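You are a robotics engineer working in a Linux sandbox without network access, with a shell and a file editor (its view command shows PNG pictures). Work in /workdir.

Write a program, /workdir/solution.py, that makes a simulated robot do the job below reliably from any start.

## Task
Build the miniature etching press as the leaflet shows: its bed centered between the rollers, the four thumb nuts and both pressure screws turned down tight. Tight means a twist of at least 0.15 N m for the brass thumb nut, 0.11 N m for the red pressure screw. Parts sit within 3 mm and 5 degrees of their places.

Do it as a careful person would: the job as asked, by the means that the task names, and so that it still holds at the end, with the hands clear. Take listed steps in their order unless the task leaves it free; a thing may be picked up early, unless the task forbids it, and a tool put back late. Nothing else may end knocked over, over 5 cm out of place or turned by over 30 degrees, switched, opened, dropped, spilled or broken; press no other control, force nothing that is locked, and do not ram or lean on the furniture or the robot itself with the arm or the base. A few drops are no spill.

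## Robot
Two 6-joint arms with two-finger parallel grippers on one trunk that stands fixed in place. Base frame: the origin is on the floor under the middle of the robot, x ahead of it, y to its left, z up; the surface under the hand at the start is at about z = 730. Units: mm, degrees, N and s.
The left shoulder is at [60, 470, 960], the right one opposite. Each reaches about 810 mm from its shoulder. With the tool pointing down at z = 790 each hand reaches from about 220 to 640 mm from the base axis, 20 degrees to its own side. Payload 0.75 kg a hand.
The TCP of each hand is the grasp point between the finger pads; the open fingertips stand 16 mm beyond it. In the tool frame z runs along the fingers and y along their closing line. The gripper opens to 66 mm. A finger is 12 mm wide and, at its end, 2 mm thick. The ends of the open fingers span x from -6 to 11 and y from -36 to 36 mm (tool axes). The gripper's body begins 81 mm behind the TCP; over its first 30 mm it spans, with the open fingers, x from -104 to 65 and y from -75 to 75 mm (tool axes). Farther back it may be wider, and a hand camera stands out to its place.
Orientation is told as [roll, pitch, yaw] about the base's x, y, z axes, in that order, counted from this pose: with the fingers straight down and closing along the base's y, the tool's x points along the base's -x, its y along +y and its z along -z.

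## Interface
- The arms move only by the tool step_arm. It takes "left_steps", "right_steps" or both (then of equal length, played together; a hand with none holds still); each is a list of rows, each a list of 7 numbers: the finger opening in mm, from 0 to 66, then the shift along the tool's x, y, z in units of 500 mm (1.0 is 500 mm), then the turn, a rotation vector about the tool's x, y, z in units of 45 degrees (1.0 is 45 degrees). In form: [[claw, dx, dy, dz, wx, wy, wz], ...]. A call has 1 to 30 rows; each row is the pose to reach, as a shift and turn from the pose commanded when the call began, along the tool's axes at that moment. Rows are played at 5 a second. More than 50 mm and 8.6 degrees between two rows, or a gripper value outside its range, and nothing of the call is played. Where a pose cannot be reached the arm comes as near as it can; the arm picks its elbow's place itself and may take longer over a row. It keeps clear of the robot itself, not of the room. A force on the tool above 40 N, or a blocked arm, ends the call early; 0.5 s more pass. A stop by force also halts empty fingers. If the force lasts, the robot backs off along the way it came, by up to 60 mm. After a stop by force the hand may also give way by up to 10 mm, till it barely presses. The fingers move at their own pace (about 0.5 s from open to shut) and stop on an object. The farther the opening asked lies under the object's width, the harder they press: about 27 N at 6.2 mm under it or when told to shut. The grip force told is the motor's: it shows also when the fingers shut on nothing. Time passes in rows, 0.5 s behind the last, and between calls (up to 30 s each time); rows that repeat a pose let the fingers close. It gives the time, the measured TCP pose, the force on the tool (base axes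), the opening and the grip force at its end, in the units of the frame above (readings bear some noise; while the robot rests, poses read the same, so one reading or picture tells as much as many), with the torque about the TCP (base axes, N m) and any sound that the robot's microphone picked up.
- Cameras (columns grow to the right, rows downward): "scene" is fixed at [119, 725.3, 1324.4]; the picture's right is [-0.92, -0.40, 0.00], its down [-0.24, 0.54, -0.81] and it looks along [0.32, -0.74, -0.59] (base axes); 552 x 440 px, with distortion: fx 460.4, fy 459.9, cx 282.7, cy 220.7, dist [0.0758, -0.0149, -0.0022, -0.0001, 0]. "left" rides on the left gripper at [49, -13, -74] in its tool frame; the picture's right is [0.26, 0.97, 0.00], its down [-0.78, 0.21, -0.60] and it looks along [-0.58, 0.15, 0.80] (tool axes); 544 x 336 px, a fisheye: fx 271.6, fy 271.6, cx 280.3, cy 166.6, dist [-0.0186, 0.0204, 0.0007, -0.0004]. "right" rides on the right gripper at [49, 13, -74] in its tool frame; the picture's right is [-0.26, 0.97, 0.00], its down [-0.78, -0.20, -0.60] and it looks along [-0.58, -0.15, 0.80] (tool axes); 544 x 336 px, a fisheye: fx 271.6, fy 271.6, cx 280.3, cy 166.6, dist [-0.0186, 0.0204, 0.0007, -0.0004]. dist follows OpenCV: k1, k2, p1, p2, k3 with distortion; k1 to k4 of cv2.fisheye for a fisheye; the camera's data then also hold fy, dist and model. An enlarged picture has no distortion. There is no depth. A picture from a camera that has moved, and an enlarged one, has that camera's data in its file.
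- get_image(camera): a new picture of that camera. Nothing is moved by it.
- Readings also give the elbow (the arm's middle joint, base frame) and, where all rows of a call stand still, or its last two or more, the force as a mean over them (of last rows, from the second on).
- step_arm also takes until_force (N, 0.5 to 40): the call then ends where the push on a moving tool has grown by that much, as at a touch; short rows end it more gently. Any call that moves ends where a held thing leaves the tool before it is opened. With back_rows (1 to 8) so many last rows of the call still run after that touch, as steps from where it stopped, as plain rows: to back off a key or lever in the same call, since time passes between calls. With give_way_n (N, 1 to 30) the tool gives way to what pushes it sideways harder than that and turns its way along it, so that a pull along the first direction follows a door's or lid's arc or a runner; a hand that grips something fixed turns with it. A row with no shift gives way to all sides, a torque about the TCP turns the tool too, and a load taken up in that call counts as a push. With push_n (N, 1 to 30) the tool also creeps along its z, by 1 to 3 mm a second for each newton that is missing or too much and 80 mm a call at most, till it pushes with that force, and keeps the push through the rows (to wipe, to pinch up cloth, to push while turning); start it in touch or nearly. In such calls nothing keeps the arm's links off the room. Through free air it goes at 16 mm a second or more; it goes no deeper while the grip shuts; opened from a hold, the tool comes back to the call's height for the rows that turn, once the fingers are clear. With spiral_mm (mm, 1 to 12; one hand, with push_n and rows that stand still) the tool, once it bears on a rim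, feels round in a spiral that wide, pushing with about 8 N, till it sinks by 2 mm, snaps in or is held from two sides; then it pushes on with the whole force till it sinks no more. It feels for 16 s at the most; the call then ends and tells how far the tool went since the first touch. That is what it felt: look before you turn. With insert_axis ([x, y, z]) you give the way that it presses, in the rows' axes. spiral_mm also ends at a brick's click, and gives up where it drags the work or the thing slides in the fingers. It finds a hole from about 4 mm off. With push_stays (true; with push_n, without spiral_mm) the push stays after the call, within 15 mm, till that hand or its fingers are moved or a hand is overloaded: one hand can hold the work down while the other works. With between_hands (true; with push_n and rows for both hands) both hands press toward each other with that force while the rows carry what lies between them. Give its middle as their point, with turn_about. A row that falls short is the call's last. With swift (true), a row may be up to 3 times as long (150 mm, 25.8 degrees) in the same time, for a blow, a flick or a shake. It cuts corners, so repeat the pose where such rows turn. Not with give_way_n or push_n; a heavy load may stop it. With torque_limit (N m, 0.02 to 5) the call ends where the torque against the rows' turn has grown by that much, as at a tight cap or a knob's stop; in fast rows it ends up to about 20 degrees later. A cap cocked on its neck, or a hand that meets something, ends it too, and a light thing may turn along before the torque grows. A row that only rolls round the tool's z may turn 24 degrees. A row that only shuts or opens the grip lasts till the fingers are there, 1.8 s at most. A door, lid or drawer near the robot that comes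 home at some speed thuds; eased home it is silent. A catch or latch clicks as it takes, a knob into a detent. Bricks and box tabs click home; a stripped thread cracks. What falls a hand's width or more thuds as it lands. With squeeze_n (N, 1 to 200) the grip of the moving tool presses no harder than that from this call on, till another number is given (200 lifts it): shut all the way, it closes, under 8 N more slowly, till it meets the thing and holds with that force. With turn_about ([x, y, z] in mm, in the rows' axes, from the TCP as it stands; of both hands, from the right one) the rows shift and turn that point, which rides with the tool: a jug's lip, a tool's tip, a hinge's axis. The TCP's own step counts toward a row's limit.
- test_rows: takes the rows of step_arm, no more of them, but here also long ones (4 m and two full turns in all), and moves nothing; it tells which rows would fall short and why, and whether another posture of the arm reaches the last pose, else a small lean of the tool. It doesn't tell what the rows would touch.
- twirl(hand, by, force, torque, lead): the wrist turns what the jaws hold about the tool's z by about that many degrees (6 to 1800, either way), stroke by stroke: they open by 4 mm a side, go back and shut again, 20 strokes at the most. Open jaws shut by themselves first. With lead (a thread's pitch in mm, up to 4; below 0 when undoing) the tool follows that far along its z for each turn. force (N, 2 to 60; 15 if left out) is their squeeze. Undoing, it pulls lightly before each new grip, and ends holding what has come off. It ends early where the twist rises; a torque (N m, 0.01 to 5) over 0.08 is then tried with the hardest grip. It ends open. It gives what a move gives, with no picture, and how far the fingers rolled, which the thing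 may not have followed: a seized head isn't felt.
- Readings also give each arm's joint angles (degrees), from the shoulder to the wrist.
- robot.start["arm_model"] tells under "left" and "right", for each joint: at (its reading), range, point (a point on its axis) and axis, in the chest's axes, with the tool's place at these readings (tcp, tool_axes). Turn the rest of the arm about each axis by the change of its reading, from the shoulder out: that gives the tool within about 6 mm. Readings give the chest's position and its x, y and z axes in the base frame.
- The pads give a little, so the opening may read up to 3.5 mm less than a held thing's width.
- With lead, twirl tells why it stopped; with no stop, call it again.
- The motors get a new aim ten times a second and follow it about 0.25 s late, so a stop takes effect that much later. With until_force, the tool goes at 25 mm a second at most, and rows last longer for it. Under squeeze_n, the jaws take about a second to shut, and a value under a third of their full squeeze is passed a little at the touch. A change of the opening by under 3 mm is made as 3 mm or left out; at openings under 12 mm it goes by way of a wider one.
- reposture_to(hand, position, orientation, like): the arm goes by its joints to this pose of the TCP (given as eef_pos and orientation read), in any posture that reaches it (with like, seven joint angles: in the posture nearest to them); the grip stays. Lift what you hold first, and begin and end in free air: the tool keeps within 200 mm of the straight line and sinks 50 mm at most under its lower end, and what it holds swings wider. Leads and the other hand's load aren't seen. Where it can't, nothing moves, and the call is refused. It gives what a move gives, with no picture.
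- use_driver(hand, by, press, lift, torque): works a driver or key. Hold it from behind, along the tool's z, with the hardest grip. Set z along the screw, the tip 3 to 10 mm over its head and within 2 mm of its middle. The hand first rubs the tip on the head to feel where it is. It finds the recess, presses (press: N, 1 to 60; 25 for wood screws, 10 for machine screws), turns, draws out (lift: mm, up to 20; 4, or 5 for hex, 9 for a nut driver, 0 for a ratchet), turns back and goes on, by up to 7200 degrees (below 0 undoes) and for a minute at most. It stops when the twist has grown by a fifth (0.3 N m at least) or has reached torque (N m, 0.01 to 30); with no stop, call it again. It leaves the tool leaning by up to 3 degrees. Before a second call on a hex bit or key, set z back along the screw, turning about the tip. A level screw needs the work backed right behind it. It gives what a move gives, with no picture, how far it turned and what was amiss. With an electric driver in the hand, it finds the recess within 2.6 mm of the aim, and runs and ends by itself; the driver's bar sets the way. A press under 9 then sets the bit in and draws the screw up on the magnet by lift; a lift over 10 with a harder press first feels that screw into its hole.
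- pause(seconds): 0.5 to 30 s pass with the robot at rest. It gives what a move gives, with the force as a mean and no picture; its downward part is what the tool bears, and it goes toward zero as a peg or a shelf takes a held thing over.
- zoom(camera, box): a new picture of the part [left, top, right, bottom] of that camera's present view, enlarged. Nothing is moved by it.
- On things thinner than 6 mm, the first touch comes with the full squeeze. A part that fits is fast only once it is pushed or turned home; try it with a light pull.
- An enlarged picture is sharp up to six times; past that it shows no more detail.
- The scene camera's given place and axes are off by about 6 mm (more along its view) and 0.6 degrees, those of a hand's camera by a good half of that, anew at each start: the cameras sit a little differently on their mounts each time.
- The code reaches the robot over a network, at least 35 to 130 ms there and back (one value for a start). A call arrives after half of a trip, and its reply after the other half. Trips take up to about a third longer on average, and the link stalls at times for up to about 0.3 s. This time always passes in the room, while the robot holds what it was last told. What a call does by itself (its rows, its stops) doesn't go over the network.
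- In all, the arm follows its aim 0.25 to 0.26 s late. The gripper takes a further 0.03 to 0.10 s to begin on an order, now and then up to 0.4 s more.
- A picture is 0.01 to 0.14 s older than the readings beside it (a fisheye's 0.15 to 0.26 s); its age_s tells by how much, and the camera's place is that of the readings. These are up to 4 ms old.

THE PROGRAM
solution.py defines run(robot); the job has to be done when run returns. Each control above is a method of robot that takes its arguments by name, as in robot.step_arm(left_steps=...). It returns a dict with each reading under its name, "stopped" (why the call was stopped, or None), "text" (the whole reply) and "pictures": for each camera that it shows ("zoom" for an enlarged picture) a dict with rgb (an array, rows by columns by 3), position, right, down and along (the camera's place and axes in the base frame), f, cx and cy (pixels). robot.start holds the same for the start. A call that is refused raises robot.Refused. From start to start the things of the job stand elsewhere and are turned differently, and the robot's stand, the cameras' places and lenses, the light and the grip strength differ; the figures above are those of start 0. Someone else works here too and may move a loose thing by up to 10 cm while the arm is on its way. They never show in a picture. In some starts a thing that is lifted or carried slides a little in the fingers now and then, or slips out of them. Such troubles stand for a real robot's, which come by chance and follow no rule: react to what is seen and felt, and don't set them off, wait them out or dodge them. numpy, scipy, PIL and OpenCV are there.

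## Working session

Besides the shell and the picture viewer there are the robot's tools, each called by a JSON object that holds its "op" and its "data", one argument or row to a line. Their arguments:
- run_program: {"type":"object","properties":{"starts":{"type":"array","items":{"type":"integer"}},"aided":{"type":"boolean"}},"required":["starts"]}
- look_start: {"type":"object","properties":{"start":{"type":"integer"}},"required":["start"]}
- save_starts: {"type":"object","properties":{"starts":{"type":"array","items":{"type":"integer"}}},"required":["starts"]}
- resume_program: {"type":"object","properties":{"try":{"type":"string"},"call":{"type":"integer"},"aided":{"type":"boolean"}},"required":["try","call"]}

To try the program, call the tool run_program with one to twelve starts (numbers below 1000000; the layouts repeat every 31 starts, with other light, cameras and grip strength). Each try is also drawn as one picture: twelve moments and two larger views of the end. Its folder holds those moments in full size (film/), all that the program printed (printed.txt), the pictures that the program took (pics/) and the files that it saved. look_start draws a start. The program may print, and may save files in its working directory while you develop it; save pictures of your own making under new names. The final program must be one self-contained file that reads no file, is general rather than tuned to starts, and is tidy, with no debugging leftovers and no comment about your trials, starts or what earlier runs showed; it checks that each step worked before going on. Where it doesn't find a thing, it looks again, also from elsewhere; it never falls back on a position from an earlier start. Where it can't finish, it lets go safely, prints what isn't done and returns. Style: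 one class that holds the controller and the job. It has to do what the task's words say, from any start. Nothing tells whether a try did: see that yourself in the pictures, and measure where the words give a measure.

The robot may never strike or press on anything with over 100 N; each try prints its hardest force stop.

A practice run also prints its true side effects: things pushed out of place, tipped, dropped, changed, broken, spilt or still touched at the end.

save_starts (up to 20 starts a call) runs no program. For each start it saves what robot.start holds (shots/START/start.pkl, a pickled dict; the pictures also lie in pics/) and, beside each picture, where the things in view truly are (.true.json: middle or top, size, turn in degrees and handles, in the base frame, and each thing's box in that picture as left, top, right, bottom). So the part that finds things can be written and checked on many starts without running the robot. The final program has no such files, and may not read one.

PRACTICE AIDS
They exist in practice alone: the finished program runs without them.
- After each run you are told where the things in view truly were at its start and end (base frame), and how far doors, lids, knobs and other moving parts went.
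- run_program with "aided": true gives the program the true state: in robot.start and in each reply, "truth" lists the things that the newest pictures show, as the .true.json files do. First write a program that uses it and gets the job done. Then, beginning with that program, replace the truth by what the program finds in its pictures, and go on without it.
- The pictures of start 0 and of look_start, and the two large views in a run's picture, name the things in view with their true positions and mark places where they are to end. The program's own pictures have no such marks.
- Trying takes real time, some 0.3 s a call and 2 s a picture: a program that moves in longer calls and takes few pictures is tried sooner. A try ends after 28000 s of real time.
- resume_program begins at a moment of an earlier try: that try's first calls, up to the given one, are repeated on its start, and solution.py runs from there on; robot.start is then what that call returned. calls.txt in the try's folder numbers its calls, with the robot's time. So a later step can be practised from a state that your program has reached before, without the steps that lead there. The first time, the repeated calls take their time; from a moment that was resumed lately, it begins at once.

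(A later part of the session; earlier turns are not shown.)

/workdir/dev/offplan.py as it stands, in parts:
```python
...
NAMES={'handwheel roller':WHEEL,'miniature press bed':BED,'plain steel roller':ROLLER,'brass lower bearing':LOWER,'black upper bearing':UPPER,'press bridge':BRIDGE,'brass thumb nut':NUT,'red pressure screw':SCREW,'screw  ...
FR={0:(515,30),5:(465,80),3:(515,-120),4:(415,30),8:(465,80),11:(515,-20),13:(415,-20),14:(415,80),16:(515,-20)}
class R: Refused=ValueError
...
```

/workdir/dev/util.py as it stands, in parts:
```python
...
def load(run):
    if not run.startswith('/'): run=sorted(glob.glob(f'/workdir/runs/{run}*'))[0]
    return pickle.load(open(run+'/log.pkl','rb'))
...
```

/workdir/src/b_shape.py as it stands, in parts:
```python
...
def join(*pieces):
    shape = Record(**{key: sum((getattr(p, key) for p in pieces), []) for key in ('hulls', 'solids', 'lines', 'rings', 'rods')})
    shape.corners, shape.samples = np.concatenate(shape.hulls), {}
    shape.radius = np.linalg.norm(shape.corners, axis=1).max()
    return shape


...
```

{"op": "run_program", "data": {
  "starts": [24,25,26,27,28,29,30,32,36,46,47,115]
}}

```text
start 24: the program ran to its end; ended at 13713 s after 14207 calls; force stops 0; side effects: ep frame on the floor; ep nut00 on the floor; ep nut01 on the floor; picture: runs/053_start24/film.png
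truly, at the start (base frame, mm): handwheel roller middle [627.0, -179.0, 755.0], turned -67.0 degrees; miniature press bed middle [550.0, 184.0, 734.0], turned -87.0 degrees; plain steel roller middle [685.0, -143.0, 755.0], turned -67.0 degrees; brass lower bearing middle [668.0, 251.0, 739.0], turned -118.0 degrees; black upper bearing middle [714.0, 363.0, 741.0], turned -88.0 degrees; press bridge middle [414.0, 99.0, 736.0], turned 23.0 degrees; brass lower bearing middle [465.0, 265.0, 739.0], turned -158.0 degrees; black upper bearing middle [647.0, 355.0, 741.0], turned -139.0 degrees; press bridge middle [395.0, 18.0, 736.0], turned 73.0 degrees; brass thumb nut middle [422.0, -81.0, 737.0], turned -151.0 degrees; brass thumb nut middle [369.0, -38.0, 737.0], turned -92.0 degrees; red pressure screw middle [553.0, -320.0, 758.0], turned -114.0 degrees; brass thumb nut middle [507.0, -85.0, 737.0], turned -67.0 degrees; brass thumb nut middle [495.0, -185.0, 737.0], turned -93.0 degrees; red pressure screw middle [533.0, -367.0, 758.0], turned -114.0 degrees; miniature press frame middle [565.0, 30.0, 782.0], turned -90.0 degrees
truly, at the end (base frame, mm): handwheel roller middle [627.0, -179.0, 755.0], turned -67.0 degrees; miniature press bed middle [550.0, 184.0, 734.0], turned -87.0 degrees; plain steel roller middle [685.0, -143.0, 755.0], turned -67.0 degrees; brass lower bearing middle [668.0, 251.0, 739.0], turned -118.0 degrees; black upper bearing middle [714.0, 363.0, 741.0], turned -88.0 degrees; press bridge middle [525.0, 464.0, 736.0], turned 90.0 degrees; brass lower bearing middle [465.0, 265.0, 739.0], turned -158.0 degrees; black upper bearing middle [647.0, 355.0, 741.0], turned -139.0 degrees; press bridge middle [428.0, 382.0,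 736.0], turned 60.0 degrees; brass thumb nut middle [264.0, -201.0, 7.0], turned -150.0 degrees; brass thumb nut middle [286.0, -239.0, 7.0], turned -105.0 degrees; red pressure screw middle [553.0, -320.0, 758.0], turned -114.0 degrees; brass thumb nut middle [507.0, -85.0, 737.0], turned -67.0 degrees; brass thumb nut middle [495.0, -185.0, 737.0], turned -93.0 degrees; red pressure screw middle [533.0, -367.0, 758.0], turned -114.0 degrees; screw block middle [543.0, -344.0, 741.0], turned -114.0 degrees
Stopped: the frame can't be found. Not done: bring the frame into reach; put in the lower bearing; put in the lower bearing; put in the handwheel roller; put in the bed; put in the plain roller; put in the upper bearing; check the plain roller; put in the upper bearing; put in the bridge; put in the bridge; check the bed; turn down a thumb nut; turn down a thumb nut; turn down a thumb nut; turn down a thumb nut; turn down a pressure screw; turn down a pressure screw.

start 25: the program ran to its end; ended at 1680 s after 1092 calls; force stops 0; side effects: none; picture: runs/053_start25/film.png
truly, at the start (base frame, mm): handwheel roller middle [438.0, -245.0, 755.0], turned -107.0 degrees; miniature press bed middle [406.0, 91.0, 734.0], turned -77.0 degrees; plain steel roller middle [506.0, -255.0, 755.0], turned -107.0 degrees; brass lower bearing middle [238.0, 56.0, 739.0], turned -30.0 degrees; black upper bearing middle [561.0, -93.0, 741.0], turned 167.0 degrees; press bridge middle [308.0, 207.0, 736.0], turned 88.0 degrees; brass lower bearing middle [536.0, 79.0, 739.0], turned -159.0 degrees; black upper bearing middle [472.0, 223.0, 741.0], turned -57.0 degrees; press bridge middle [551.0, 298.0, 736.0], turned -24.0 degrees; brass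 thumb nut middle [359.0, -263.0, 737.0], turned -68.0 degrees; brass thumb nut middle [279.0, -162.0, 737.0], turned -119.0 degrees; red pressure screw middle [419.0, -367.0, 758.0], turned -66.0 degrees; brass thumb nut middle [286.0, -303.0, 737.0], turned 23.0 degrees; brass thumb nut middle [275.0, -255.0, 737.0], turned -90.0 degrees; red pressure screw middle [440.0, -414.0, 758.0], turned -66.0 degrees; miniature press frame middle [415.0, -70.0, 782.0], turned -90.0 degrees
truly, at the end (base frame, mm): handwheel roller middle [316.0, -19.0, 760.0], turned -93.0 degrees; miniature press bed middle [315.0, -10.0, 777.0], turned -93.0 degrees; plain steel roller middle [316.0, -9.0, 794.0], turned -93.0 degrees; brass lower bearing middle [319.0, 33.0, 757.0], turned -93.0 degrees; black upper bearing middle [318.0, 33.0, 797.0], turned 87.0 degrees; press bridge middle [314.0, -51.0, 818.0], turned 87.0 degrees; brass lower bearing middle [314.0, -51.0, 757.0], turned -93.0 degrees; black upper bearing middle [314.0, -51.0, 797.0], turned -93.0 degrees; press bridge middle [318.0, 33.0, 818.0], turned -93.0 degrees; brass thumb nut middle [284.0, -50.0, 829.0], turned -66.0 degrees; brass thumb nut middle [348.0, 31.0, 829.0], turned 51.0 degrees; red pressure screw middle [318.0, 33.0, 831.0], turned -173.0 degrees; brass thumb nut middle [344.0, -53.0, 829.0], turned 99.0 degrees; brass thumb nut middle [289.0, 34.0, 829.0], turned 164.0 degrees; red pressure screw middle [314.0, -51.0, 831.0], turned 23.0 degrees; screw block middle [430.0, -390.0, 741.0], turned -66.0 degrees

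start 26: the program ran to its end; ended at 1772 s after 1149 calls; force stops 0; side effects: none; picture: runs/053_start26/film.png
truly, at the start (base frame, mm): handwheel roller middle [455.0, -103.0, 755.0], turned -103.0 degrees; miniature press bed middle [382.0, 243.0, 734.0], turned -96.0 degrees; plain steel roller middle [523.0, -108.0, 755.0], turned -103.0 degrees; brass lower bearing middle [676.0, 348.0, 739.0], turned -179.0 degrees; black upper bearing middle [520.0, 203.0, 741.0], turned -83.0 degrees; press bridge middle [477.0, 379.0, 736.0], turned -12.0 degrees; brass lower bearing middle [638.0, 269.0, 739.0], turned 173.0 degrees; black upper bearing middle [271.0, 358.0, 741.0], turned 144.0 degrees; press bridge middle [374.0, 427.0, 736.0], turned 66.0 degrees; brass thumb nut middle [262.0, 3.0, 737.0], turned -122.0 degrees; brass thumb nut middle [263.0, -100.0, 737.0], turned -61.0 degrees; red pressure screw middle [355.0, -133.0, 739.0], turned -126.0 degrees; brass thumb nut middle [386.0, -58.0, 737.0], turned -58.0 degrees; brass thumb nut middle [275.0, -203.0, 737.0], turned -116.0 degrees; red pressure screw middle [472.0, -276.0, 758.0], turned -113.0 degrees; miniature press frame middle [415.0, 80.0, 782.0], turned -90.0 degrees
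truly, at the end (base frame, mm): handwheel roller middle [320.0, -24.0, 760.0], turned -86.0 degrees; miniature press bed middle [318.0, -14.0, 777.0], turned -85.0 degrees; plain steel roller middle [319.0, -14.0, 794.0], turned -86.0 degrees; brass lower bearing middle [316.0, 27.0, 757.0], turned -86.0 degrees; black upper bearing middle [322.0, -56.0, 797.0], turned -87.0 degrees; press bridge middle [322.0, -57.0, 818.0], turned -86.0 degrees; brass lower bearing middle [322.0, -56.0, 757.0], turned -86.0 degrees; black upper bearing middle [316.0, 27.0, 797.0], turned 94.0 degrees; press bridge middle [316.0, 27.0, 818.0], turned 94.0 degrees; brass thumb nut middle [352.0, -54.0, 829.0], turned -37.0 degrees; brass thumb nut middle [346.0, 30.0, 829.0], turned 107.0 degrees; red pressure screw middle [316.0, 27.0, 831.0], turned -12.0 degrees; brass thumb nut middle [292.0, -58.0, 829.0], turned -50.0 degrees; brass thumb nut middle [286.0, 25.0, 829.0], turned 135.0 degrees; red pressure screw middle [322.0, -57.0, 831.0], turned -51.0 degrees; screw block middle [482.0, -252.0, 741.0], turned -113.0 degrees

start 27: the program ran to its end; ended at 1657 s after 1087 calls; force stops 0; side effects: none; picture: runs/053_start27/film.png
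truly, at the start (base frame, mm): handwheel roller middle [452.0, -248.0, 755.0], turned -81.0 degrees; miniature press bed middle [522.0, 53.0, 734.0], turned 97.0 degrees; plain steel roller middle [518.0, -227.0, 755.0], turned -81.0 degrees; brass lower bearing middle [357.0, 145.0, 739.0], turned -150.0 degrees; black upper bearing middle [287.0, 9.0, 741.0], turned -173.0 degrees; press bridge middle [579.0, 189.0, 736.0], turned 45.0 degrees; brass lower bearing middle [309.0, 215.0, 739.0], turned -144.0 degrees; black upper bearing middle [385.0, 82.0, 741.0], turned -15.0 degrees; press bridge middle [500.0, 296.0, 736.0], turned -154.0 degrees; brass thumb nut middle [357.0, -188.0, 737.0], turned -71.0 degrees; brass thumb nut middle [315.0, -251.0, 737.0], turned -94.0 degrees; red pressure screw middle [555.0, -409.0, 758.0], turned -124.0 degrees; brass thumb nut middle [283.0, -197.0, 737.0], turned -127.0 degrees; brass thumb nut middle [412.0, -350.0, 737.0], turned -111.0 degrees; red pressure screw middle [526.0, -453.0, 758.0], turned -124.0 degrees; miniature press frame middle [465.0, -70.0, 782.0], turned -90.0 degrees
truly, at the end (base frame, mm): handwheel roller middle [308.0, -27.0, 760.0], turned -93.0 degrees; miniature press bed middle [309.0, -17.0, 777.0], turned 86.0 degrees; plain steel roller middle [308.0, -18.0, 794.0], turned -94.0 degrees; brass lower bearing middle [306.0, -60.0, 757.0], turned -93.0 degrees; black upper bearing middle [311.0, 24.0, 797.0], turned -94.0 degrees; press bridge middle [306.0, -60.0, 818.0], turned 86.0 degrees; brass lower bearing middle [311.0, 24.0, 757.0], turned -93.0 degrees; black upper bearing middle [306.0, -60.0, 797.0], turned 86.0 degrees; press bridge middle [311.0, 24.0, 818.0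], turned -93.0 degrees; brass thumb nut middle [341.0, 22.0, 829.0], turned 105.0 degrees; brass thumb nut middle [276.0, -58.0, 829.0], turned -30.0 degrees; red pressure screw middle [311.0, 24.0, 831.0], turned 143.0 degrees; brass thumb nut middle [282.0, 26.0, 829.0], turned 130.0 degrees; brass thumb nut middle [336.0, -61.0, 829.0], turned -15.0 degrees; red pressure screw middle [306.0, -60.0, 831.0], turned -40.0 degrees; screw block middle [541.0, -431.0, 741.0], turned -124.0 degrees

start 28: the program ran to its end; ended at 6807 s after 6897 calls; force stops 0; side effects: none; picture: runs/053_start28/film.png
truly, at the start (base frame, mm): handwheel roller middle [563.0, -208.0, 755.0], turned -108.0 degrees; miniature press bed middle [617.0, 95.0, 734.0], turned -91.0 degrees; plain steel roller middle [631.0, -220.0, 755.0], turned -108.0 degrees; brass lower bearing middle [432.0, -64.0, 739.0], turned 52.0 degrees; black upper bearing middle [681.0, 186.0, 741.0], turned -7.0 degrees; press bridge middle [544.0, 301.0, 736.0], turned 144.0 degrees; brass lower bearing middle [390.0, 168.0, 739.0], turned 159.0 degrees; black upper bearing middle [610.0, 266.0, 741.0], turned -120.0 degrees; press bridge middle [508.0, 178.0, 736.0], turned 105.0 degrees; brass thumb nut middle [456.0, -112.0, 737.0], turned -102.0 degrees; brass thumb nut middle [490.0, -182.0, 737.0], turned 19.0 degrees; red pressure screw middle [627.0, -343.0, 758.0], turned -102.0 degrees; brass thumb nut middle [403.0, -149.0, 737.0], turned -105.0 degrees; brass thumb nut middle [378.0, -204.0, 737.0], turned -73.0 degrees; red pressure screw middle [615.0, -394.0, 758.0], turned -102.0 degrees; miniature press frame middle [565.0, -20.0, 782.0], turned -90.0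 degrees
truly, at the end (base frame, mm): handwheel roller middle [563.0, -208.0, 755.0], turned -108.0 degrees; miniature press bed middle [617.0, 95.0, 734.0], turned -91.0 degrees; plain steel roller middle [631.0, -220.0, 755.0], turned -108.0 degrees; brass lower bearing middle [451.0, -303.0, 739.0], turned 122.0 degrees; black upper bearing middle [681.0, 186.0, 741.0], turned -7.0 degrees; press bridge middle [544.0, 301.0, 736.0], turned 144.0 degrees; brass lower bearing middle [390.0, 168.0, 739.0], turned 159.0 degrees; black upper bearing middle [610.0, 266.0, 741.0], turned -120.0 degrees; press bridge middle [508.0, 178.0, 736.0], turned 105.0 degrees; brass thumb nut middle [456.0, -112.0, 737.0], turned -102.0 degrees; brass thumb nut middle [490.0, -182.0, 737.0], turned 19.0 degrees; red pressure screw middle [627.0, -343.0, 758.0], turned -102.0 degrees; brass thumb nut middle [403.0, -149.0, 737.0], turned -105.0 degrees; brass thumb nut middle [378.0, -204.0, 737.0], turned -73.0 degrees; red pressure screw middle [615.0, -394.0, 758.0], turned -102.0 degrees; screw block middle [621.0, -368.0, 741.0], turned -102.0 degrees
Stopped: the frame is out of reach. Not done: bring the frame into reach; put in the lower bearing; put in the lower bearing; put in the handwheel roller; put in the bed; put in the plain roller; put in the upper bearing; check the plain roller; put in the upper bearing; put in the bridge; put in the bridge; check the bed; turn down a thumb nut; turn down a thumb nut; turn down a thumb nut; turn down a thumb nut; turn down a pressure screw; turn down a pressure screw.

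start 29: the program ran to its end; ended at 1728 s after 1115 calls; force stops 0; side effects: none; picture: runs/053_start29/film.png
truly, at the start (base frame, mm): handwheel roller middle [533.0, -85.0, 755.0], turned -78.0 degrees; miniature press bed middle [442.0, 227.0, 734.0], turned -89.0 degrees; plain steel roller middle [598.0, -62.0, 755.0], turned -78.0 degrees; brass lower bearing middle [340.0, 142.0, 739.0], turned -34.0 degrees; black upper bearing middle [585.0, 105.0, 741.0], turned 22.0 degrees; press bridge middle [576.0, 188.0, 736.0], turned -2.0 degrees; brass lower bearing middle [357.0, 453.0, 739.0], turned -138.0 degrees; black upper bearing middle [551.0, 327.0, 741.0], turned -110.0 degrees; press bridge middle [351.0, 323.0, 736.0], turned 10.0 degrees; brass thumb nut middle [436.0, -41.0, 737.0], turned -117.0 degrees; brass thumb nut middle [333.0, -98.0, 737.0], turned -75.0 degrees; red pressure screw middle [466.0, -244.0, 758.0], turned -95.0 degrees; brass thumb nut middle [289.0, -139.0, 737.0], turned -16.0 degrees; brass thumb nut middle [430.0, -122.0, 737.0], turned -123.0 degrees; red pressure screw middle [461.0, -296.0, 758.0], turned -95.0 degrees; miniature press frame middle [465.0, 80.0, 782.0], turned -90.0 degrees
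truly, at the end (base frame, mm): handwheel roller middle [320.0, -27.0, 760.0], turned -86.0 degrees; miniature press bed middle [320.0, -18.0, 777.0], turned -86.0 degrees; plain steel roller middle [319.0, -17.0, 794.0], turned -86.0 degrees; brass lower bearing middle [322.0, -59.0, 757.0], turned 94.0 degrees; black upper bearing middle [316.0, 24.0, 797.0], turned 94.0 degrees; press bridge middle [322.0, -59.0, 818.0], turned 94.0 degrees; brass lower bearing middle [317.0, 24.0, 757.0], turned -86.0 degrees; black upper bearing middle [322.0, -60.0, 797.0], turned -87.0 degrees; press bridge middle [316.0, 24.0, 818.0], turned 93.0 degrees; brass thumb nut middle [346.0, 26.0, 829.0], turned 119.0 degrees; brass thumb nut middle [352.0, -58.0, 829.0], turned -68.0 degrees; red pressure screw middle [316.0, 24.0, 831.0], turned 152.0 degrees; brass thumb nut middle [292.0, -62.0, 829.0], turned -21.0 degrees; brass thumb nut middle [286.0, 22.0, 829.0], turned 142.0 degrees; red pressure screw middle [322.0, -59.0, 831.0], turned -32.0 degrees; screw block middle [464.0, -270.0, 741.0], turned -96.0 degrees

start 30: the program ran to its end; ended at 1890 s after 1216 calls; force stops 0; side effects: none; picture: runs/053_start30/film.png
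truly, at the start (base frame, mm): handwheel roller middle [569.0, -90.0, 755.0], turned -91.0 degrees; miniature press bed middle [483.0, 301.0, 734.0], turned -59.0 degrees; plain steel roller middle [637.0, -81.0, 755.0], turned -91.0 degrees; brass lower bearing middle [528.0, 417.0, 739.0], turned -101.0 degrees; black upper bearing middle [351.0, 354.0, 741.0], turned -2.0 degrees; press bridge middle [434.0, 527.0, 736.0], turned 89.0 degrees; brass lower bearing middle [618.0, 264.0, 739.0], turned -164.0 degrees; black upper bearing middle [369.0, 452.0, 741.0], turned 92.0 degrees; press bridge middle [639.0, 367.0, 736.0], turned 54.0 degrees; brass thumb nut middle [495.0, -33.0, 737.0], turned -102.0 degrees; brass thumb nut middle [481.0, 28.0, 737.0], turned -121.0 degrees; red pressure screw middle [516.0, -103.0, 739.0], turned 114.0 degrees; brass thumb nut middle [371.0, -121.0, 737.0], turned 76.0 degrees; brass thumb nut middle [438.0, -44.0, 737.0], turned -169.0 degrees; red pressure screw middle [495.0, -296.0, 739.0], turned 75.0 degrees; screw block middle [485.0, -136.0, 741.0], turned -84.0 degrees
truly, at the end (base frame, mm): handwheel roller middle [336.0, -23.0, 759.0], turned -83.0 degrees; miniature press bed middle [335.0, -14.0, 776.0], turned 97.0 degrees; plain steel roller middle [334.0, -15.0, 793.0], turned -83.0 degrees; brass lower bearing middle [330.0, 28.0, 756.0], turned -83.0 degrees; press bridge middle [330.0, 28.0, 817.0], turned 97.0 degrees; brass lower bearing middle [340.0, -55.0, 756.0], turned -83.0 degrees; black upper bearing middle [329.0, 28.0, 796.0], turned 97.0 degrees; press bridge middle [339.0, -55.0, 817.0], turned 97.0 degrees; brass thumb nut middle [309.0, -59.0, 827.0], turned -91.0 degrees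; brass thumb nut middle [359.0, 32.0, 828.0], turned 158.0 degrees; red pressure screw middle [330.0, 28.0, 830.0], turned 33.0 degrees; brass thumb nut middle [299.0, 25.0, 827.0], turned -17.0 degrees; brass thumb nut middle [369.0, -52.0, 829.0], turned -36.0 degrees; screw block middle [486.0, -135.0, 741.0], turned -84.0 degrees

start 32: the program ran to its end; ended at 1614 s after 1007 calls; force stops 0; side effects: none; picture: runs/053_start32/film.png
truly, at the start (base frame, mm): handwheel roller middle [582.0, -178.0, 755.0], turned -82.0 degrees; miniature press bed middle [537.0, 205.0, 734.0], turned -84.0 degrees; plain steel roller middle [648.0, -158.0, 755.0], turned -82.0 degrees; brass lower bearing middle [529.0, 379.0, 739.0], turned -123.0 degrees; black upper bearing middle [406.0, 282.0, 741.0], turned -50.0 degrees; press bridge middle [560.0, 136.0, 736.0], turned -88.0 degrees; brass lower bearing middle [387.0, 208.0, 739.0], turned 127.0 degrees; black upper bearing middle [739.0, 252.0, 741.0], turned 33.0 degrees; press bridge middle [659.0, 422.0, 736.0], turned -19.0 degrees; brass thumb nut middle [429.0, -98.0, 737.0], turned -74.0 degrees; brass thumb nut middle [388.0, -21.0, 737.0], turned -91.0 degrees; red pressure screw middle [490.0, -243.0, 758.0], turned -95.0 degrees; brass thumb nut middle [371.0, -202.0, 737.0], turned -99.0 degrees; brass thumb nut middle [503.0, -137.0, 737.0], turned -103.0 degrees; red pressure screw middle [485.0, -294.0, 758.0], turned -95.0 degrees; screw block middle [488.0, -269.0, 741.0], turned -95.0 degrees
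truly, at the end (base frame, mm): handwheel roller middle [307.0, -34.0, 758.0], turned -88.0 degrees; miniature press bed middle [307.0, -24.0, 776.0], turned -88.0 degrees; plain steel roller middle [306.0, -24.0, 792.0], turned -88.0 degrees; brass lower bearing middle [306.0, 18.0, 756.0], turned -88.0 degrees; black upper bearing middle [308.0, -66.0, 796.0], turned 92.0 degrees; press bridge middle [308.0, -66.0, 817.0], turned -88.0 degrees; black upper bearing middle [305.0, 18.0, 796.0], turned -88.0 degrees; press bridge middle [305.0, 18.0, 817.0], turned 92.0 degrees; brass thumb nut middle [334.0, 19.0, 828.0], turned 82.0 degrees; brass thumb nut middle [338.0, -64.0, 828.0], turned -37.0 degrees; red pressure screw middle [305.0, 18.0, 830.0], turned 147.0 degrees; brass thumb nut middle [278.0, -67.0, 827.0], turned -97.0 degrees; brass thumb nut middle [275.0, 17.0, 827.0], turned 167.0 degrees; red pressure screw middle [307.0, -66.0, 830.0], turned -14.0 degrees; screw block middle [489.0, -268.0, 741.0], turned -95.0 degrees

start 36: the program ran to its end; ended at 1779 s after 1196 calls; force stops 0; side effects: none; picture: runs/053_start36/film.png
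truly, at the start (base frame, mm): handwheel roller middle [513.0, -127.0, 755.0], turned -85.0 degrees; miniature press bed middle [485.0, 263.0, 734.0], turned -87.0 degrees; plain steel roller middle [580.0, -111.0, 755.0], turned -85.0 degrees; brass lower bearing middle [320.0, 248.0, 739.0], turned -75.0 degrees; black upper bearing middle [315.0, 191.0, 741.0], turned 168.0 degrees; press bridge middle [462.0, 406.0, 736.0], turned -91.0 degrees; brass lower bearing middle [716.0, 293.0, 739.0], turned -24.0 degrees; black upper bearing middle [268.0, 264.0, 741.0], turned 30.0 degrees; press bridge middle [573.0, 346.0, 736.0], turned 120.0 degrees; brass thumb nut middle [363.0, -53.0, 737.0], turned -129.0 degrees; brass thumb nut middle [283.0, -79.0, 737.0], turned -77.0 degrees; red pressure screw middle [434.0, -236.0, 758.0], turned -99.0 degrees; brass thumb nut middle [324.0, -166.0, 737.0], turned -5.0 degrees; brass thumb nut middle [366.0, -112.0, 737.0], turned -97.0 degrees; red pressure screw middle [426.0, -288.0, 758.0], turned -99.0 degrees; miniature press frame middle [465.0, 80.0, 782.0], turned -90.0 degrees
truly, at the end (base frame, mm): handwheel roller middle [318.0, -22.0, 760.0], turned -86.0 degrees; miniature press bed middle [317.0, -13.0, 777.0], turned -86.0 degrees; plain steel roller middle [318.0, -12.0, 794.0], turned -85.0 degrees; brass lower bearing middle [321.0, -54.0, 757.0], turned 95.0 degrees; black upper bearing middle [321.0, -54.0, 797.0], turned 95.0 degrees; press bridge middle [315.0, 28.0, 818.0], turned -86.0 degrees; brass lower bearing middle [315.0, 29.0, 757.0], turned 94.0 degrees; black upper bearing middle [314.0, 29.0, 797.0], turned 95.0 degrees; press bridge middle [320.0, -55.0, 818.0], turned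 94.0 degrees; brass thumb nut middle [351.0, -52.0, 829.0], turned -79.0 degrees; brass thumb nut middle [291.0, -57.0, 829.0], turned -89.0 degrees; red pressure screw middle [315.0, 28.0, 831.0], turned 149.0 degrees; brass thumb nut middle [284.0, 27.0, 829.0], turned -95.0 degrees; brass thumb nut middle [344.0, 31.0, 829.0], turned 65.0 degrees; screw block middle [430.0, -262.0, 741.0], turned -99.0 degrees

start 46: the program ran to its end; ended at 1953 s after 1195 calls; force stops 0; side effects: none; picture: runs/053_start46/film.png
truly, at the start (base frame, mm): handwheel roller middle [503.0, -116.0, 755.0], turned -78.0 degrees; miniature press bed middle [416.0, 201.0, 734.0], turned -88.0 degrees; plain steel roller middle [567.0, -92.0, 755.0], turned -78.0 degrees; brass lower bearing middle [688.0, 289.0, 739.0], turned 81.0 degrees; black upper bearing middle [295.0, 69.0, 741.0], turned 52.0 degrees; press bridge middle [446.0, 274.0, 736.0], turned -74.0 degrees; brass lower bearing middle [414.0, 399.0, 739.0], turned -142.0 degrees; black upper bearing middle [277.0, 241.0, 741.0], turned -57.0 degrees; press bridge middle [672.0, 417.0, 736.0], turned -94.0 degrees; brass thumb nut middle [263.0, 4.0, 737.0], turned -114.0 degrees; brass thumb nut middle [420.0, -42.0, 737.0], turned -127.0 degrees; red pressure screw middle [543.0, -246.0, 758.0], turned -104.0 degrees; brass thumb nut middle [415.0, -181.0, 737.0], turned -78.0 degrees; brass thumb nut middle [364.0, -134.0, 737.0], turned -63.0 degrees; red pressure screw middle [530.0, -297.0, 758.0], turned -104.0 degrees; miniature press frame middle [465.0, 80.0, 782.0], turned -90.0 degrees
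truly, at the end (base frame, mm): handwheel roller middle [317.0, -27.0, 760.0], turned -85.0 degrees; miniature press bed middle [317.0, -17.0, 777.0], turned -86.0 degrees; plain steel roller middle [317.0, -18.0, 794.0], turned -85.0 degrees; brass lower bearing middle [313.0, 25.0, 757.0], turned -85.0 degrees; black upper bearing middle [313.0, 24.0, 797.0], turned 95.0 degrees; press bridge middle [319.0, -59.0, 818.0], turned -86.0 degrees; brass lower bearing middle [320.0, -59.0, 757.0], turned 95.0 degrees; black upper bearing middle [320.0, -60.0, 797.0], turned 95.0 degrees; press bridge middle [313.0, 25.0, 818.0], turned -86.0 degrees; brass thumb nut middle [350.0, -57.0, 829.0], turned -72.0 degrees; red pressure screw middle [313.0, 25.0, 831.0], turned 123.0 degrees; brass thumb nut middle [283.0, 22.0, 829.0], turned -173.0 degrees; brass thumb nut middle [343.0, 27.0, 829.0], turned 99.0 degrees; red pressure screw middle [319.0, -59.0, 831.0], turned -27.0 degrees; screw block middle [537.0, -271.0, 741.0], turned -104.0 degrees

start 47: the program ran to its end; ended at 1601 s after 1000 calls; force stops 0; side effects: none; picture: runs/053_start47/film.png
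truly, at the start (base frame, mm): handwheel roller middle [495.0, -195.0, 755.0], turned -77.0 degrees; miniature press bed middle [563.0, 165.0, 734.0], turned 33.0 degrees; plain steel roller middle [559.0, -170.0, 755.0], turned -77.0 degrees; brass lower bearing middle [361.0, -58.0, 739.0], turned 11.0 degrees; black upper bearing middle [638.0, 311.0, 741.0], turned -79.0 degrees; press bridge middle [385.0, -110.0, 736.0], turned 97.0 degrees; brass lower bearing middle [442.0, 264.0, 739.0], turned 7.0 degrees; black upper bearing middle [443.0, 132.0, 741.0], turned -60.0 degrees; press bridge middle [490.0, 380.0, 736.0], turned 67.0 degrees; brass thumb nut middle [318.0, -47.0, 737.0], turned -127.0 degrees; brass thumb nut middle [389.0, -152.0, 737.0], turned -95.0 degrees; red pressure screw middle [480.0, -336.0, 758.0], turned -96.0 degrees; brass thumb nut middle [319.0, -191.0, 737.0], turned -87.0 degrees; brass thumb nut middle [414.0, -208.0, 737.0], turned -118.0 degrees; red pressure screw middle [475.0, -388.0, 758.0], turned -96.0 degrees; roller rest middle [525.0, -176.0, 743.0], turned -77.0 degrees
truly, at the end (base frame, mm): handwheel roller middle [313.0, -28.0, 759.0], turned -89.0 degrees; miniature press bed middle [313.0, -19.0, 776.0], turned 91.0 degrees; plain steel roller middle [313.0, -18.0, 792.0], turned -89.0 degrees; brass lower bearing middle [313.0, 23.0, 756.0], turned 91.0 degrees; black upper bearing middle [312.0, 23.0, 796.0], turned -89.0 degrees; press bridge middle [314.0, -60.0, 817.0], turned 92.0 degrees; brass lower bearing middle [315.0, -60.0, 756.0], turned 91.0 degrees; black upper bearing middle [314.0, -60.0, 796.0], turned -89.0 degrees; press bridge middle [311.0, 23.0, 817.0], turned 91.0 degrees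; brass thumb nut middle [344.0, -60.0, 828.0], turned -74.0 degrees; brass thumb nut middle [342.0, 24.0, 828.0], turned 61.0 degrees; red pressure screw middle [311.0, 23.0, 830.0], turned 160.0 degrees; brass thumb nut middle [282.0, 23.0, 827.0], turned 158.0 degrees; brass thumb nut middle [284.0, -61.0, 827.0], turned -98.0 degrees; red pressure screw middle [313.0, -60.0, 830.0], turned -13.0 degrees; screw block middle [478.0, -362.0, 741.0], turned -96.0 degrees

start 115: the program ran to its end; ended at 1832 s after 1201 calls; force stops 0; side effects: none; picture: runs/053_start115/film.png
truly, at the start (base frame, mm): handwheel roller middle [373.0, -98.0, 755.0], turned -79.0 degrees; miniature press bed middle [401.0, 193.0, 734.0], turned -90.0 degrees; plain steel roller middle [438.0, -74.0, 755.0], turned -79.0 degrees; brass lower bearing middle [553.0, 251.0, 739.0], turned 65.0 degrees; black upper bearing middle [258.0, 264.0, 741.0], turned -133.0 degrees; press bridge middle [290.0, 355.0, 736.0], turned -60.0 degrees; brass lower bearing middle [538.0, 53.0, 739.0], turned 3.0 degrees; black upper bearing middle [502.0, 384.0, 741.0], turned 148.0 degrees; press bridge middle [420.0, 383.0, 736.0], turned 56.0 degrees; brass thumb nut middle [234.0, 71.0, 737.0], turned -95.0 degrees; brass thumb nut middle [291.0, -47.0, 737.0], turned 3.0 degrees; red pressure screw middle [479.0, -230.0, 758.0], turned -58.0 degrees; brass thumb nut middle [221.0, -41.0, 737.0], turned -92.0 degrees; brass thumb nut middle [283.0, -252.0, 737.0], turned -71.0 degrees; red pressure screw middle [507.0, -274.0, 758.0], turned -58.0 degrees; roller rest middle [404.0, -79.0, 743.0], turned -79.0 degrees
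truly, at the end (base frame, mm): handwheel roller middle [315.0, 37.0, 760.0], turned -85.0 degrees; miniature press bed middle [315.0, 47.0, 777.0], turned -85.0 degrees; plain steel roller middle [315.0, 47.0, 794.0], turned -85.0 degrees; brass lower bearing middle [318.0, 5.0, 757.0], turned 95.0 degrees; black upper bearing middle [318.0, 5.0, 797.0], turned -85.0 degrees; press bridge middle [318.0, 5.0, 818.0], turned -86.0 degrees; brass lower bearing middle [311.0, 89.0, 757.0], turned -85.0 degrees; black upper bearing middle [311.0, 88.0, 797.0], turned 95.0 degrees; press bridge middle [311.0, 88.0, 818.0], turned 95.0 degrees; brass thumb nut middle [288.0, 2.0, 829.0], turned 154.0 degrees; brass thumb nut middle [340.0, 91.0, 829.0], turned -179.0 degrees; red pressure screw middle [311.0, 88.0, 831.0], turned -33.0 degrees; brass thumb nut middle [348.0, 8.0, 829.0], turned -138.0 degrees; brass thumb nut middle [281.0, 86.0, 829.0], turned -110.0 degrees; red pressure screw middle [318.0, 5.0, 831.0], turned 22.0 degrees; screw block middle [493.0, -252.0, 741.0], turned -57.0 degrees
```

View /workdir/runs/053_start24/film.png

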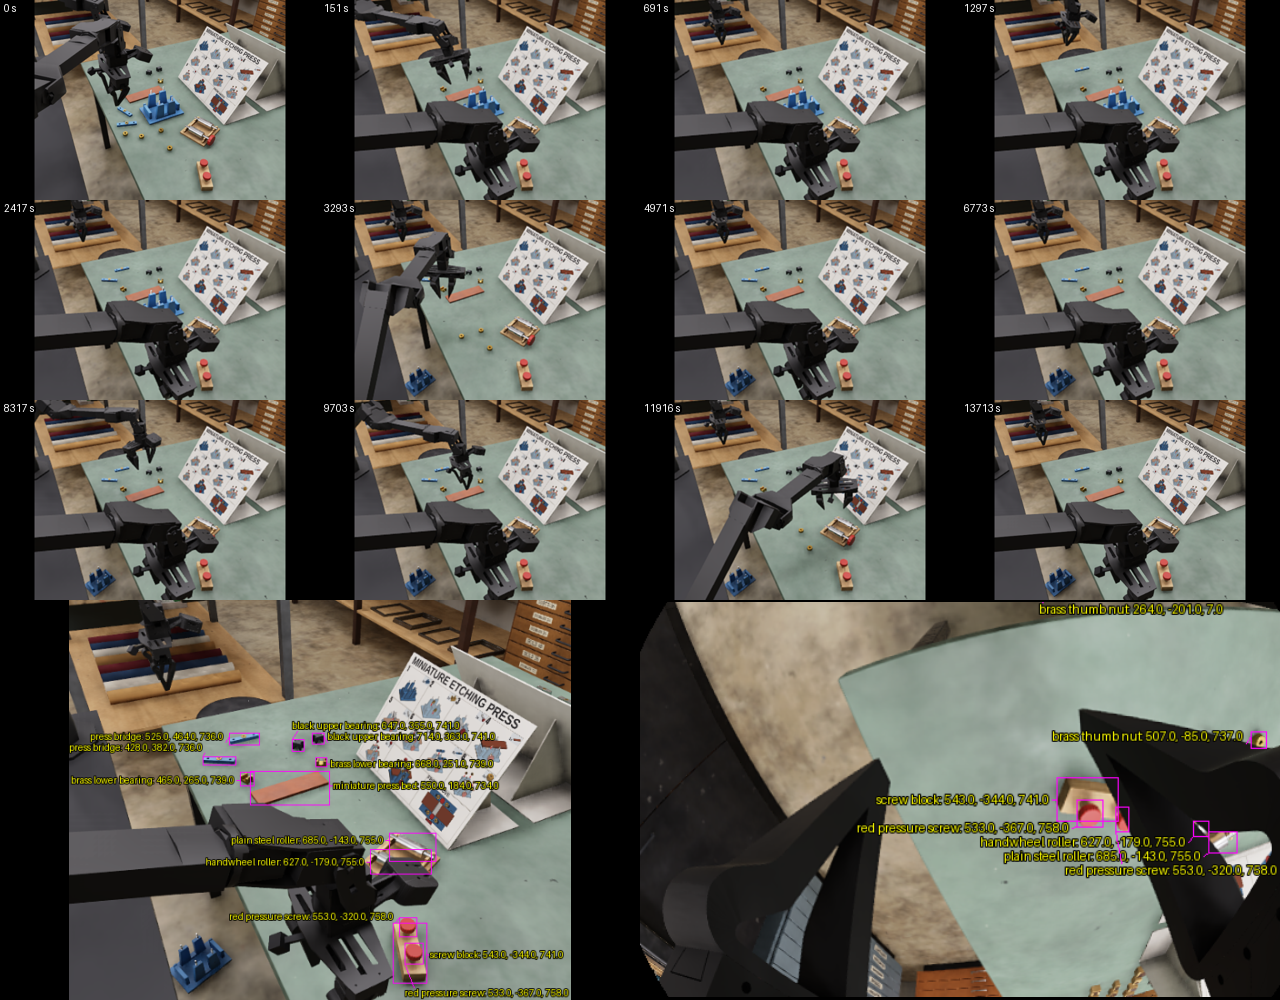

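```bash
cd /workdir; ls runs/053_start24 runs/053_start24/pics | head -30; ls runs/053_start24/pics | wc -l; head -5 runs/053_start24/calls.txt | cut -c1-300; du -sh runs/053_start24 runs/053_start28
```

```text
runs/053_start24:
calls.txt
film
film.png
pics
printed.txt
solution.py

runs/053_start24/pics:
000_left.json
000_left.png
000_right.json
000_right.png
000_scene.json
000_scene.png
004_zoom.json
004_zoom.png
009_left.json
009_left.png
010_left.json
010_left.png
011_zoom.json
011_zoom.png
015_zoom.json
015_zoom.png
018_zoom.json
018_zoom.png
022_zoom.json
022_zoom.png
024_zoom.json
10524
1 1.4 s reposture_to
2 2.9 s reposture_to
3 3.9 s step_arm
4 3.9 s zoom
5 5.1 s step_arm
1.5G	runs/053_start24
651M	runs/053_start28
```

{"op": "save_starts", "data": {
  "starts": [24,25,26,27,28,29,30]
}}

```text
shots/24: start.pkl, pics/000_scene.true.json, pics/000_right.true.json, pics/000_left.true.json
shots/25: start.pkl, pics/000_scene.true.json, pics/000_right.true.json, pics/000_left.true.json
shots/26: start.pkl, pics/000_scene.true.json, pics/000_right.true.json, pics/000_left.true.json
shots/27: start.pkl, pics/000_scene.true.json, pics/000_right.true.json, pics/000_left.true.json
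shots/28: start.pkl, pics/000_scene.true.json, pics/000_right.true.json, pics/000_left.true.json
shots/29: start.pkl, pics/000_scene.true.json, pics/000_right.true.json, pics/000_left.true.json
shots/30: start.pkl, pics/000_scene.true.json, pics/000_right.true.json, pics/000_left.true.json
```

```bash
cd /workdir; ls runs/053_start24/film; sed -i 's/16:(515,-20)}/16:(515,-20),30:(515,130)}/' dev/offplan.py; grep -l "press frame" shots/30/pics/*.true.json; python3 - <<'E'
import json
for k in (24,28,30):
  for c in ('scene','left','right'):
    for t in json.load(open(f'/workdir/shots/{k}/pics/000_{c}.true.json'))['things']:
        if any(w in t['name'] for w in ('frame','leaf','rest','table')): print(k,c,t['name'],t['centre'],t.get('size'))
E
cd dev; python3 offmc.py plain 24 25;  python3 offmc.py plain 28 29; python3 offmc.py plain 55 56;  python3 offmc.py plain 59 60
```

```text
00_0s.png
01_151s.png
02_691s.png
03_1297s.png
04_2417s.png
05_3293s.png
06_4971s.png
07_6773s.png
08_8317s.png
09_9703s.png
10_11916s.png
11_13713s.png
24 scene miniature press frame [565.0, 30.0, 782.0] [120.0, 170.0, 104.0]
24 left miniature press frame [565.0, 30.0, 782.0] [120.0, 170.0, 104.0]
24 right miniature press frame [565.0, 30.0, 782.0] [120.0, 170.0, 104.0]
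28 scene miniature press frame [565.0, -20.0, 782.0] [120.0, 170.0, 104.0]
28 left miniature press frame [565.0, -20.0, 782.0] [120.0, 170.0, 104.0]
28 right miniature press frame [565.0, -20.0, 782.0] [120.0, 170.0, 104.0]
24 L24 5s [565.  30.   0.] r:thumb(369,-38)c0.0 t0 A(460,-280,737 t0) l:bridg(414,99)c0.0 t0 A(480,420,735 t0) l:bridg(395,18)c0.2 t0 A(480,340,735 t0) (the frame is out of reach) (the frame is out of reach) (the frame is out of reach) !!!! the frame is out of reach
28 L28 5s [565. -20.   0.] r:lower(432,-64)c0.1 t0 A(460,-280,739 t0) (the frame is out of reach) (the frame is out of reach) (the frame is out of reach) !!!! the frame is out of reach
55 L24 5s [565.  30.   0.] r:thumb(369,-38)c0.0 t0 A(460,-280,737 t0) l:bridg(414,99)c0.0 t0 A(480,420,735 t0) l:bridg(395,18)c0.2 t0 A(480,340,735 t0) (the frame is out of reach) (the frame is out of reach) (the frame is out of reach) !!!! the frame is out of reach
59 L28 5s [565. -20.   0.] r:lower(432,-64)c0.1 t0 A(460,-280,739 t0) (the frame is out of reach) (the frame is out of reach) (the frame is out of reach) !!!! the frame is out of reach
```

```bash
cd /workdir; python3 - <<'E'
import re
for k in (24,28):
    L=[l.split() for l in open(f'runs/053_start{k}/calls.txt')]
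    s=''.join({'step_arm':'.','zoom':'z','get_image':'G','reposture_to':'R'}.get(l[3],'?') for l in L if len(l)>3)
    for i in range(0,3600 if k==24 else 1200,200): print(i,L[i][1],s[i:i+200])
E
```

```text
0 1.4 RR.z.R.GGzR.zR.zR.z.z.R.R.GzR.zR.zR.zR.R.GzzzzR.GzzzR.GR.GR.R.GR.GR.GR.GR.R.GR.GR.GzzzR.GR.R.GR.GR.GR.GzR.R.GzzzR.GR.GR.GR.R.GR.GR.GR.GR.R.Gz.R.GR.GzzzR.GR.GR.GR.GzzzR.R.GR.GR.GR.GzR.R.GR.GR.GR.GR.R.G
200 200.2 R.GzzR.GR.GzR.R.GR.GR.GR.GR.R.GR.GR.GR.GR.R.Gz.R.GR.GzzzzR.GR.GR.GR.GzzzR.R.GR.GzR.GzR.GzR.R.GR.GR.GR.GR.R.GR.GzR.GzR.GzR.R.GR.GR.GR.GR.R.GR.GR.GR.GzR.R.G.R.GR.GzzzzR.GR.GR.GR.GzzR.R.GR.GR.GzR.GzzR.R.
400 387.4 GR.GR.GR.GR.R.GR.GzzR.GR.GzR.R.GzzR.GR.GR.GzR.R.GR.GR.GR.GR.R.Gz.R.GR.GzzzR.GR.GR.GR.GzzzR.R.GR.GzzR.GR.GR.R.GR.GR.GR.GR.R.GR.GzR.GR.GzR.R.GR.GR.GR.GR.R.GR.GR.GR.GR.R.G.R.GR.GzzzzR.GR.GR.GR.GzR.R.GR.G
600 578.7 zR.GR.GzzR.R.GR.GR.GR.GR.R.GR.GzR.GR.GzR.R.GzR.GR.GR.GR.R.GR.GR.GzR.GR.R.Gz.R.GR.GzzzzR.GR.GR.GR.GzR.R.GR.GzzR.GR.GzR.R.GR.GR.GR.GR.R.GR.GzR.GR.GzzR.R.GzR.GR.GR.GR.R.GR.GR.GR.GR.R.G.R.GR.GzzzzR.GR.GR.
800 773.0 GR.GzzzzR.R.GR.GzR.GR.GzR.R.GR.GR.GR.GR.R.GR.GzzR.GR.GzR.R.GR.GR.GR.GR.R.GR.GR.GR.GzR.R.zG.z.z...z.R.z........z.R.G.R.GzzR.GzzzzzR.GzzR.GR.GR.GR.R.GR.GR.GR.GR.R.GR.GR.GR.GR.R.GR.GR.GR.GR.R.GzR.GR.GR.G
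1000 973.7 R.R.GR.GR.GR.GR.R.G.R.GR.GzzR.GR.GzzR.GR.GR.R.GR.GR.GR.GR.R.GR.GR.GzR.GR.R.GR.GR.GR.GR.R.GzR.GR.GR.GR.R.GR.GR.GR.GR.R.G.R.GR.GzR.GR.GzR.GR.GR.R.GR.GR.GR.GR.R.GR.GR.GzR.GR.R.GR.GR.GR.GR.R.GR.GR.GR.GR.R
1200 1171.9 .GR.GR.GR.GR.R.G.R.GR.GzR.GR.GR.GR.GR.R.GR.GR.GR.GR.R.GR.GR.GR.GR.R.GR.GR.GR.GR.R.GR.GR.GR.GR.R.GR.GR.GR.GR.R.G.R.GR.GzR.GR.GR.GR.GR.R.GR.GR.GR.GR.R.GR.GR.GR.GR.R.GR.GR.GR.GR.R.GR.GR.GR.GR.R.GR.GR.GR.
1400 1370.9 GR.R.G.R.GR.GzR.GR.GR.GR.GR.R.GR.GR.GR.GR.R.GR.GR.GR.GR.R.GR.GR.GR.GR.R.GR.GR.GR.GR.R.GR.GR.GR.GR.R.zG.z.z....z.R.z........z.R.G.R.GR.GzzR.GR.GzR.GR.GR.R.GR.GR.GR.GR.R.GR.GR.GzR.GzR.R.GR.GR.GR.GR.R.GR
1600 1585.3 .GR.GR.GR.R.GR.GR.GR.GR.R.G.R.GR.GzzR.GR.GzR.GzR.GR.R.GR.GR.GR.GR.R.GR.GR.GzR.GR.R.GR.GR.GR.GR.R.GR.GR.GR.GR.R.GR.GR.GR.GR.R.G.R.GR.GzzR.GR.GzR.GR.GR.R.GR.GR.GR.GR.R.GR.GR.GzR.GR.R.GR.GR.GR.GR.R.GR.GR
1800 1788.6 .GR.GR.R.GR.GR.GR.GR.R.G.R.GR.GzzR.GR.GzR.GR.GR.R.GR.GR.GR.GR.R.GR.GR.GzR.GR.R.GR.GR.GR.GR.R.GR.GR.GR.GR.R.GR.GR.GR.GR.R.G.R.GR.GzzR.GR.GzR.GR.GR.R.GR.GR.GR.GR.R.GR.GR.GzR.GR.R.GR.GR.GR.GR.R.GR.GR.GR.
2000 1991.2 GR.R.GR.GR.GR.GR.zG.z.z.z...z.R.z......z.R.GR.GzR.GR.R.GzR.GzR.GR.GzzzR.R.GR.GR.GzR.GzR.R.GzzR.GR.GzR.GR.R.GR.GR.GR.GzR.R.GzzR.GR.GR.GR.R.GR.GR.GR.GR.R.Gz.R.GR.GzzzR.GR.GzR.GR.GzzzzR.R.GR.GR.GR.GzR.R.
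2200 2195.8 GzR.GR.GzR.GR.R.GR.GR.GR.GzR.R.GzzR.GR.GR.GR.R.GR.GR.GR.GR.R.G.R.GR.GzzzR.GR.GzR.GR.GR.R.GR.GR.GR.GzR.R.GzR.GR.GR.GR.R.GR.GR.GR.GzR.R.GzR.GR.GR.GR.R.GR.GR.GR.GR.R.Gz.R.GR.GzzzzR.GR.GzR.GR.GzzzzR.R.GR.
2400 2392.1 GR.GR.GzzzR.R.GzzR.GR.GzR.GR.R.GR.GR.GR.GzzR.R.GzzR.GR.GR.GR.R.GR.GR.GR.GR.R.Gzz.R.GR.GzzR.GR.GzR.GR.GR.R.GR.GR.GR.GzR.R.GR.GR.GzR.GR.R.GR.GR.GR.GzzR.R.GzzR.GR.GR.GR.R.GR.GR.GR.GR.R.Gzz.R.GR.GzzzzR.GR
2600 2586.1 .GzR.GR.GR.R.GR.GR.GR.GzR.R.GzR.GR.GzR.GR.R.GR.GR.GR.GzR.R.GzzR.GR.GR.GR.R.GR.GR.GR.GR.R.Gz...................................z.R.R.GR.GR.GR.R.GR.GR.GR.GR.R.GR.GR.GR.GzzR.R.GR.GR.GR.GR.R.GR.GR.GR.GzR.
2800 2796.5 R.GzzR.GR.GR.GR.R.GR.GR.GR.GR.R.G.R.GR.GzzR.GR.GzR.GzR.GzR.R.GR.GR.GR.GzR.R.GR.GR.GR.GR.R.GR.GR.GR.GzR.R.GzR.GzR.GR.GR.R.GR.GR.GR.GR.R.Gz.R.GR.GzzR.GR.GzR.GR.GzzzR.R.GR.GR.GR.GzzR.R.GR.GR.GR.GR.R.GR.G
3000 2988.1 R.GR.GzR.R.GzzR.GzR.GR.GR.R.GR.GR.GR.GR.R.G.R.GR.GzzR.GR.GzR.GzR.GzzzR.R.GR.GR.GR.GzzR.R.GR.GR.GR.GR.R.GR.GR.GR.GzR.R.GzzR.GzR.GR.GR.R.GR.GR.GR.GR.R.G.R.GR.GzzzzzzR.GR.GzR.GzR.GzzzR.R.GR.GR.GR.GzR.R.G
3200 3177.7 R.GR.GR.GR.R.GR.GR.GR.GzR.R.GzR.GzR.GR.GR.R.GR.GR.GR.GzR.R.G.R.GR.GzzzzR.GR.GzR.GR.GzzzzR.R.GR.GR.GR.GzzzR.R.GR.GR.GR.GR.R.GR.GR.GR.GzR.R.GR.GzR.GR.GR.R.GR.GR.GR.GR.R.GR.GzR.GR.GR.GzR.GzR.GR.R.GR.GR.G
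3400 3367.6 R.GzzR.R.GR.GR.GR.GR.R.GR.GR.GR.GzR.R.GR.GzR.GR.GR.R.GR.GR.GzR.GR.GR.GR.GR.R.GzR.GzR.GzR.GzzzR.R.GR.GR.GR.GzzR.R.GR.GR.GR.GR.R.GR.GR.GR.GzR.R.GzzzR.GR.GR.GR.R.GR.GR.GR.GR.R.Gz.R.GR.GzzzzzzR.GzR.GzR.Gz
0 1.6 RR.z.R.GGR.GGzR.zR.zR.z.z.R.R.GzR.zR.zR.zR.R.GzzzzzzzzR.GzzzzzzR.GR.GR.R.GzR.GzzR.GR.GzzR.R.GR.GR.GR.GR.R.GzzzzR.GzzR.GR.GzR.R.GzR.GR.GR.GR.R.GR.GR.GR.GR.G.R.GR.GR.R.GR.GR.GR.GR.R.GR.GR.GR.GR.R.GR.GR.
200 190.7 GR.GR.R.GR.GzR.GR.GR.R.GR.GR.GR.GR.R.GR.GR.GR.GR.G.R.GR.GR.R.GR.GR.GR.GR.R.GR.GR.GR.GR.R.GR.GR.GR.GR.R.GR.GzR.GR.GR.R.GR.GR.GR.GR.R.GR.GR.GR.GR.G.R.GR.GR.R.GR.GR.GR.GR.R.GR.GR.GR.GR.R.GR.GR.GR.GR.R.GR
400 381.1 .GR.GR.GR.R.GR.GR.GR.GR.R.GR.GR.GR.GR.G.R.GR.GR.R.GR.GR.GR.GR.R.GR.GR.GR.GR.R.GR.GR.GR.GR.R.GR.GR.GR.GR.R.GR.GR.GR.GR.R.GR.GR.GR.GR.G.R.GR.GR.R.GR.GR.GR.GR.R.GR.GR.GR.GR.R.GR.GR.GR.GR.R.GR.GzR.GR.GR.R
600 570.6 .GR.GR.GR.GR.R.GR.GR.GR.GR.zG.z.z.z....z.R.z........z.R.G.R.GR.GR.R.GR.GR.GR.GR.R.GR.GR.GR.GR.R.GR.GR.GR.GR.R.GR.GR.GR.GR.R.GR.GzR.GR.GR.R.GR.GR.GR.GR.G.R.GR.GR.R.GR.GR.GR.GR.R.GR.GR.GR.GR.R.GR.GR.GR.
800 772.2 GR.R.GR.GzR.GR.GR.R.GR.GzR.GR.GR.R.GR.GR.GR.GR.G.R.GR.GR.R.GR.GR.GR.GR.R.GR.GR.GR.GR.R.GR.GR.GR.GR.R.GR.GR.GR.GR.R.GR.GR.GR.GR.R.GR.GR.GR.GR.G.R.GR.GR.R.GR.GR.GR.GR.R.GR.GR.GR.GR.R.GR.GR.GR.GR.R.GR.GR
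1000 964.2 .GR.GR.R.GR.GR.GR.GR.R.GR.GR.GR.GR.G.R.GR.GR.R.GR.GR.GR.GR.R.GR.GR.GR.GR.R.GR.GR.GR.GR.R.GR.GR.GR.GR.R.GR.GzR.GR.GR.R.GR.GR.GR.G...R.G.R.GR.GR.R.GR.GR.GR.GR.R.GR.GR.GR.GR.R.GR.GR.GR.GR.R.GR.GR.GR.GR.R
```

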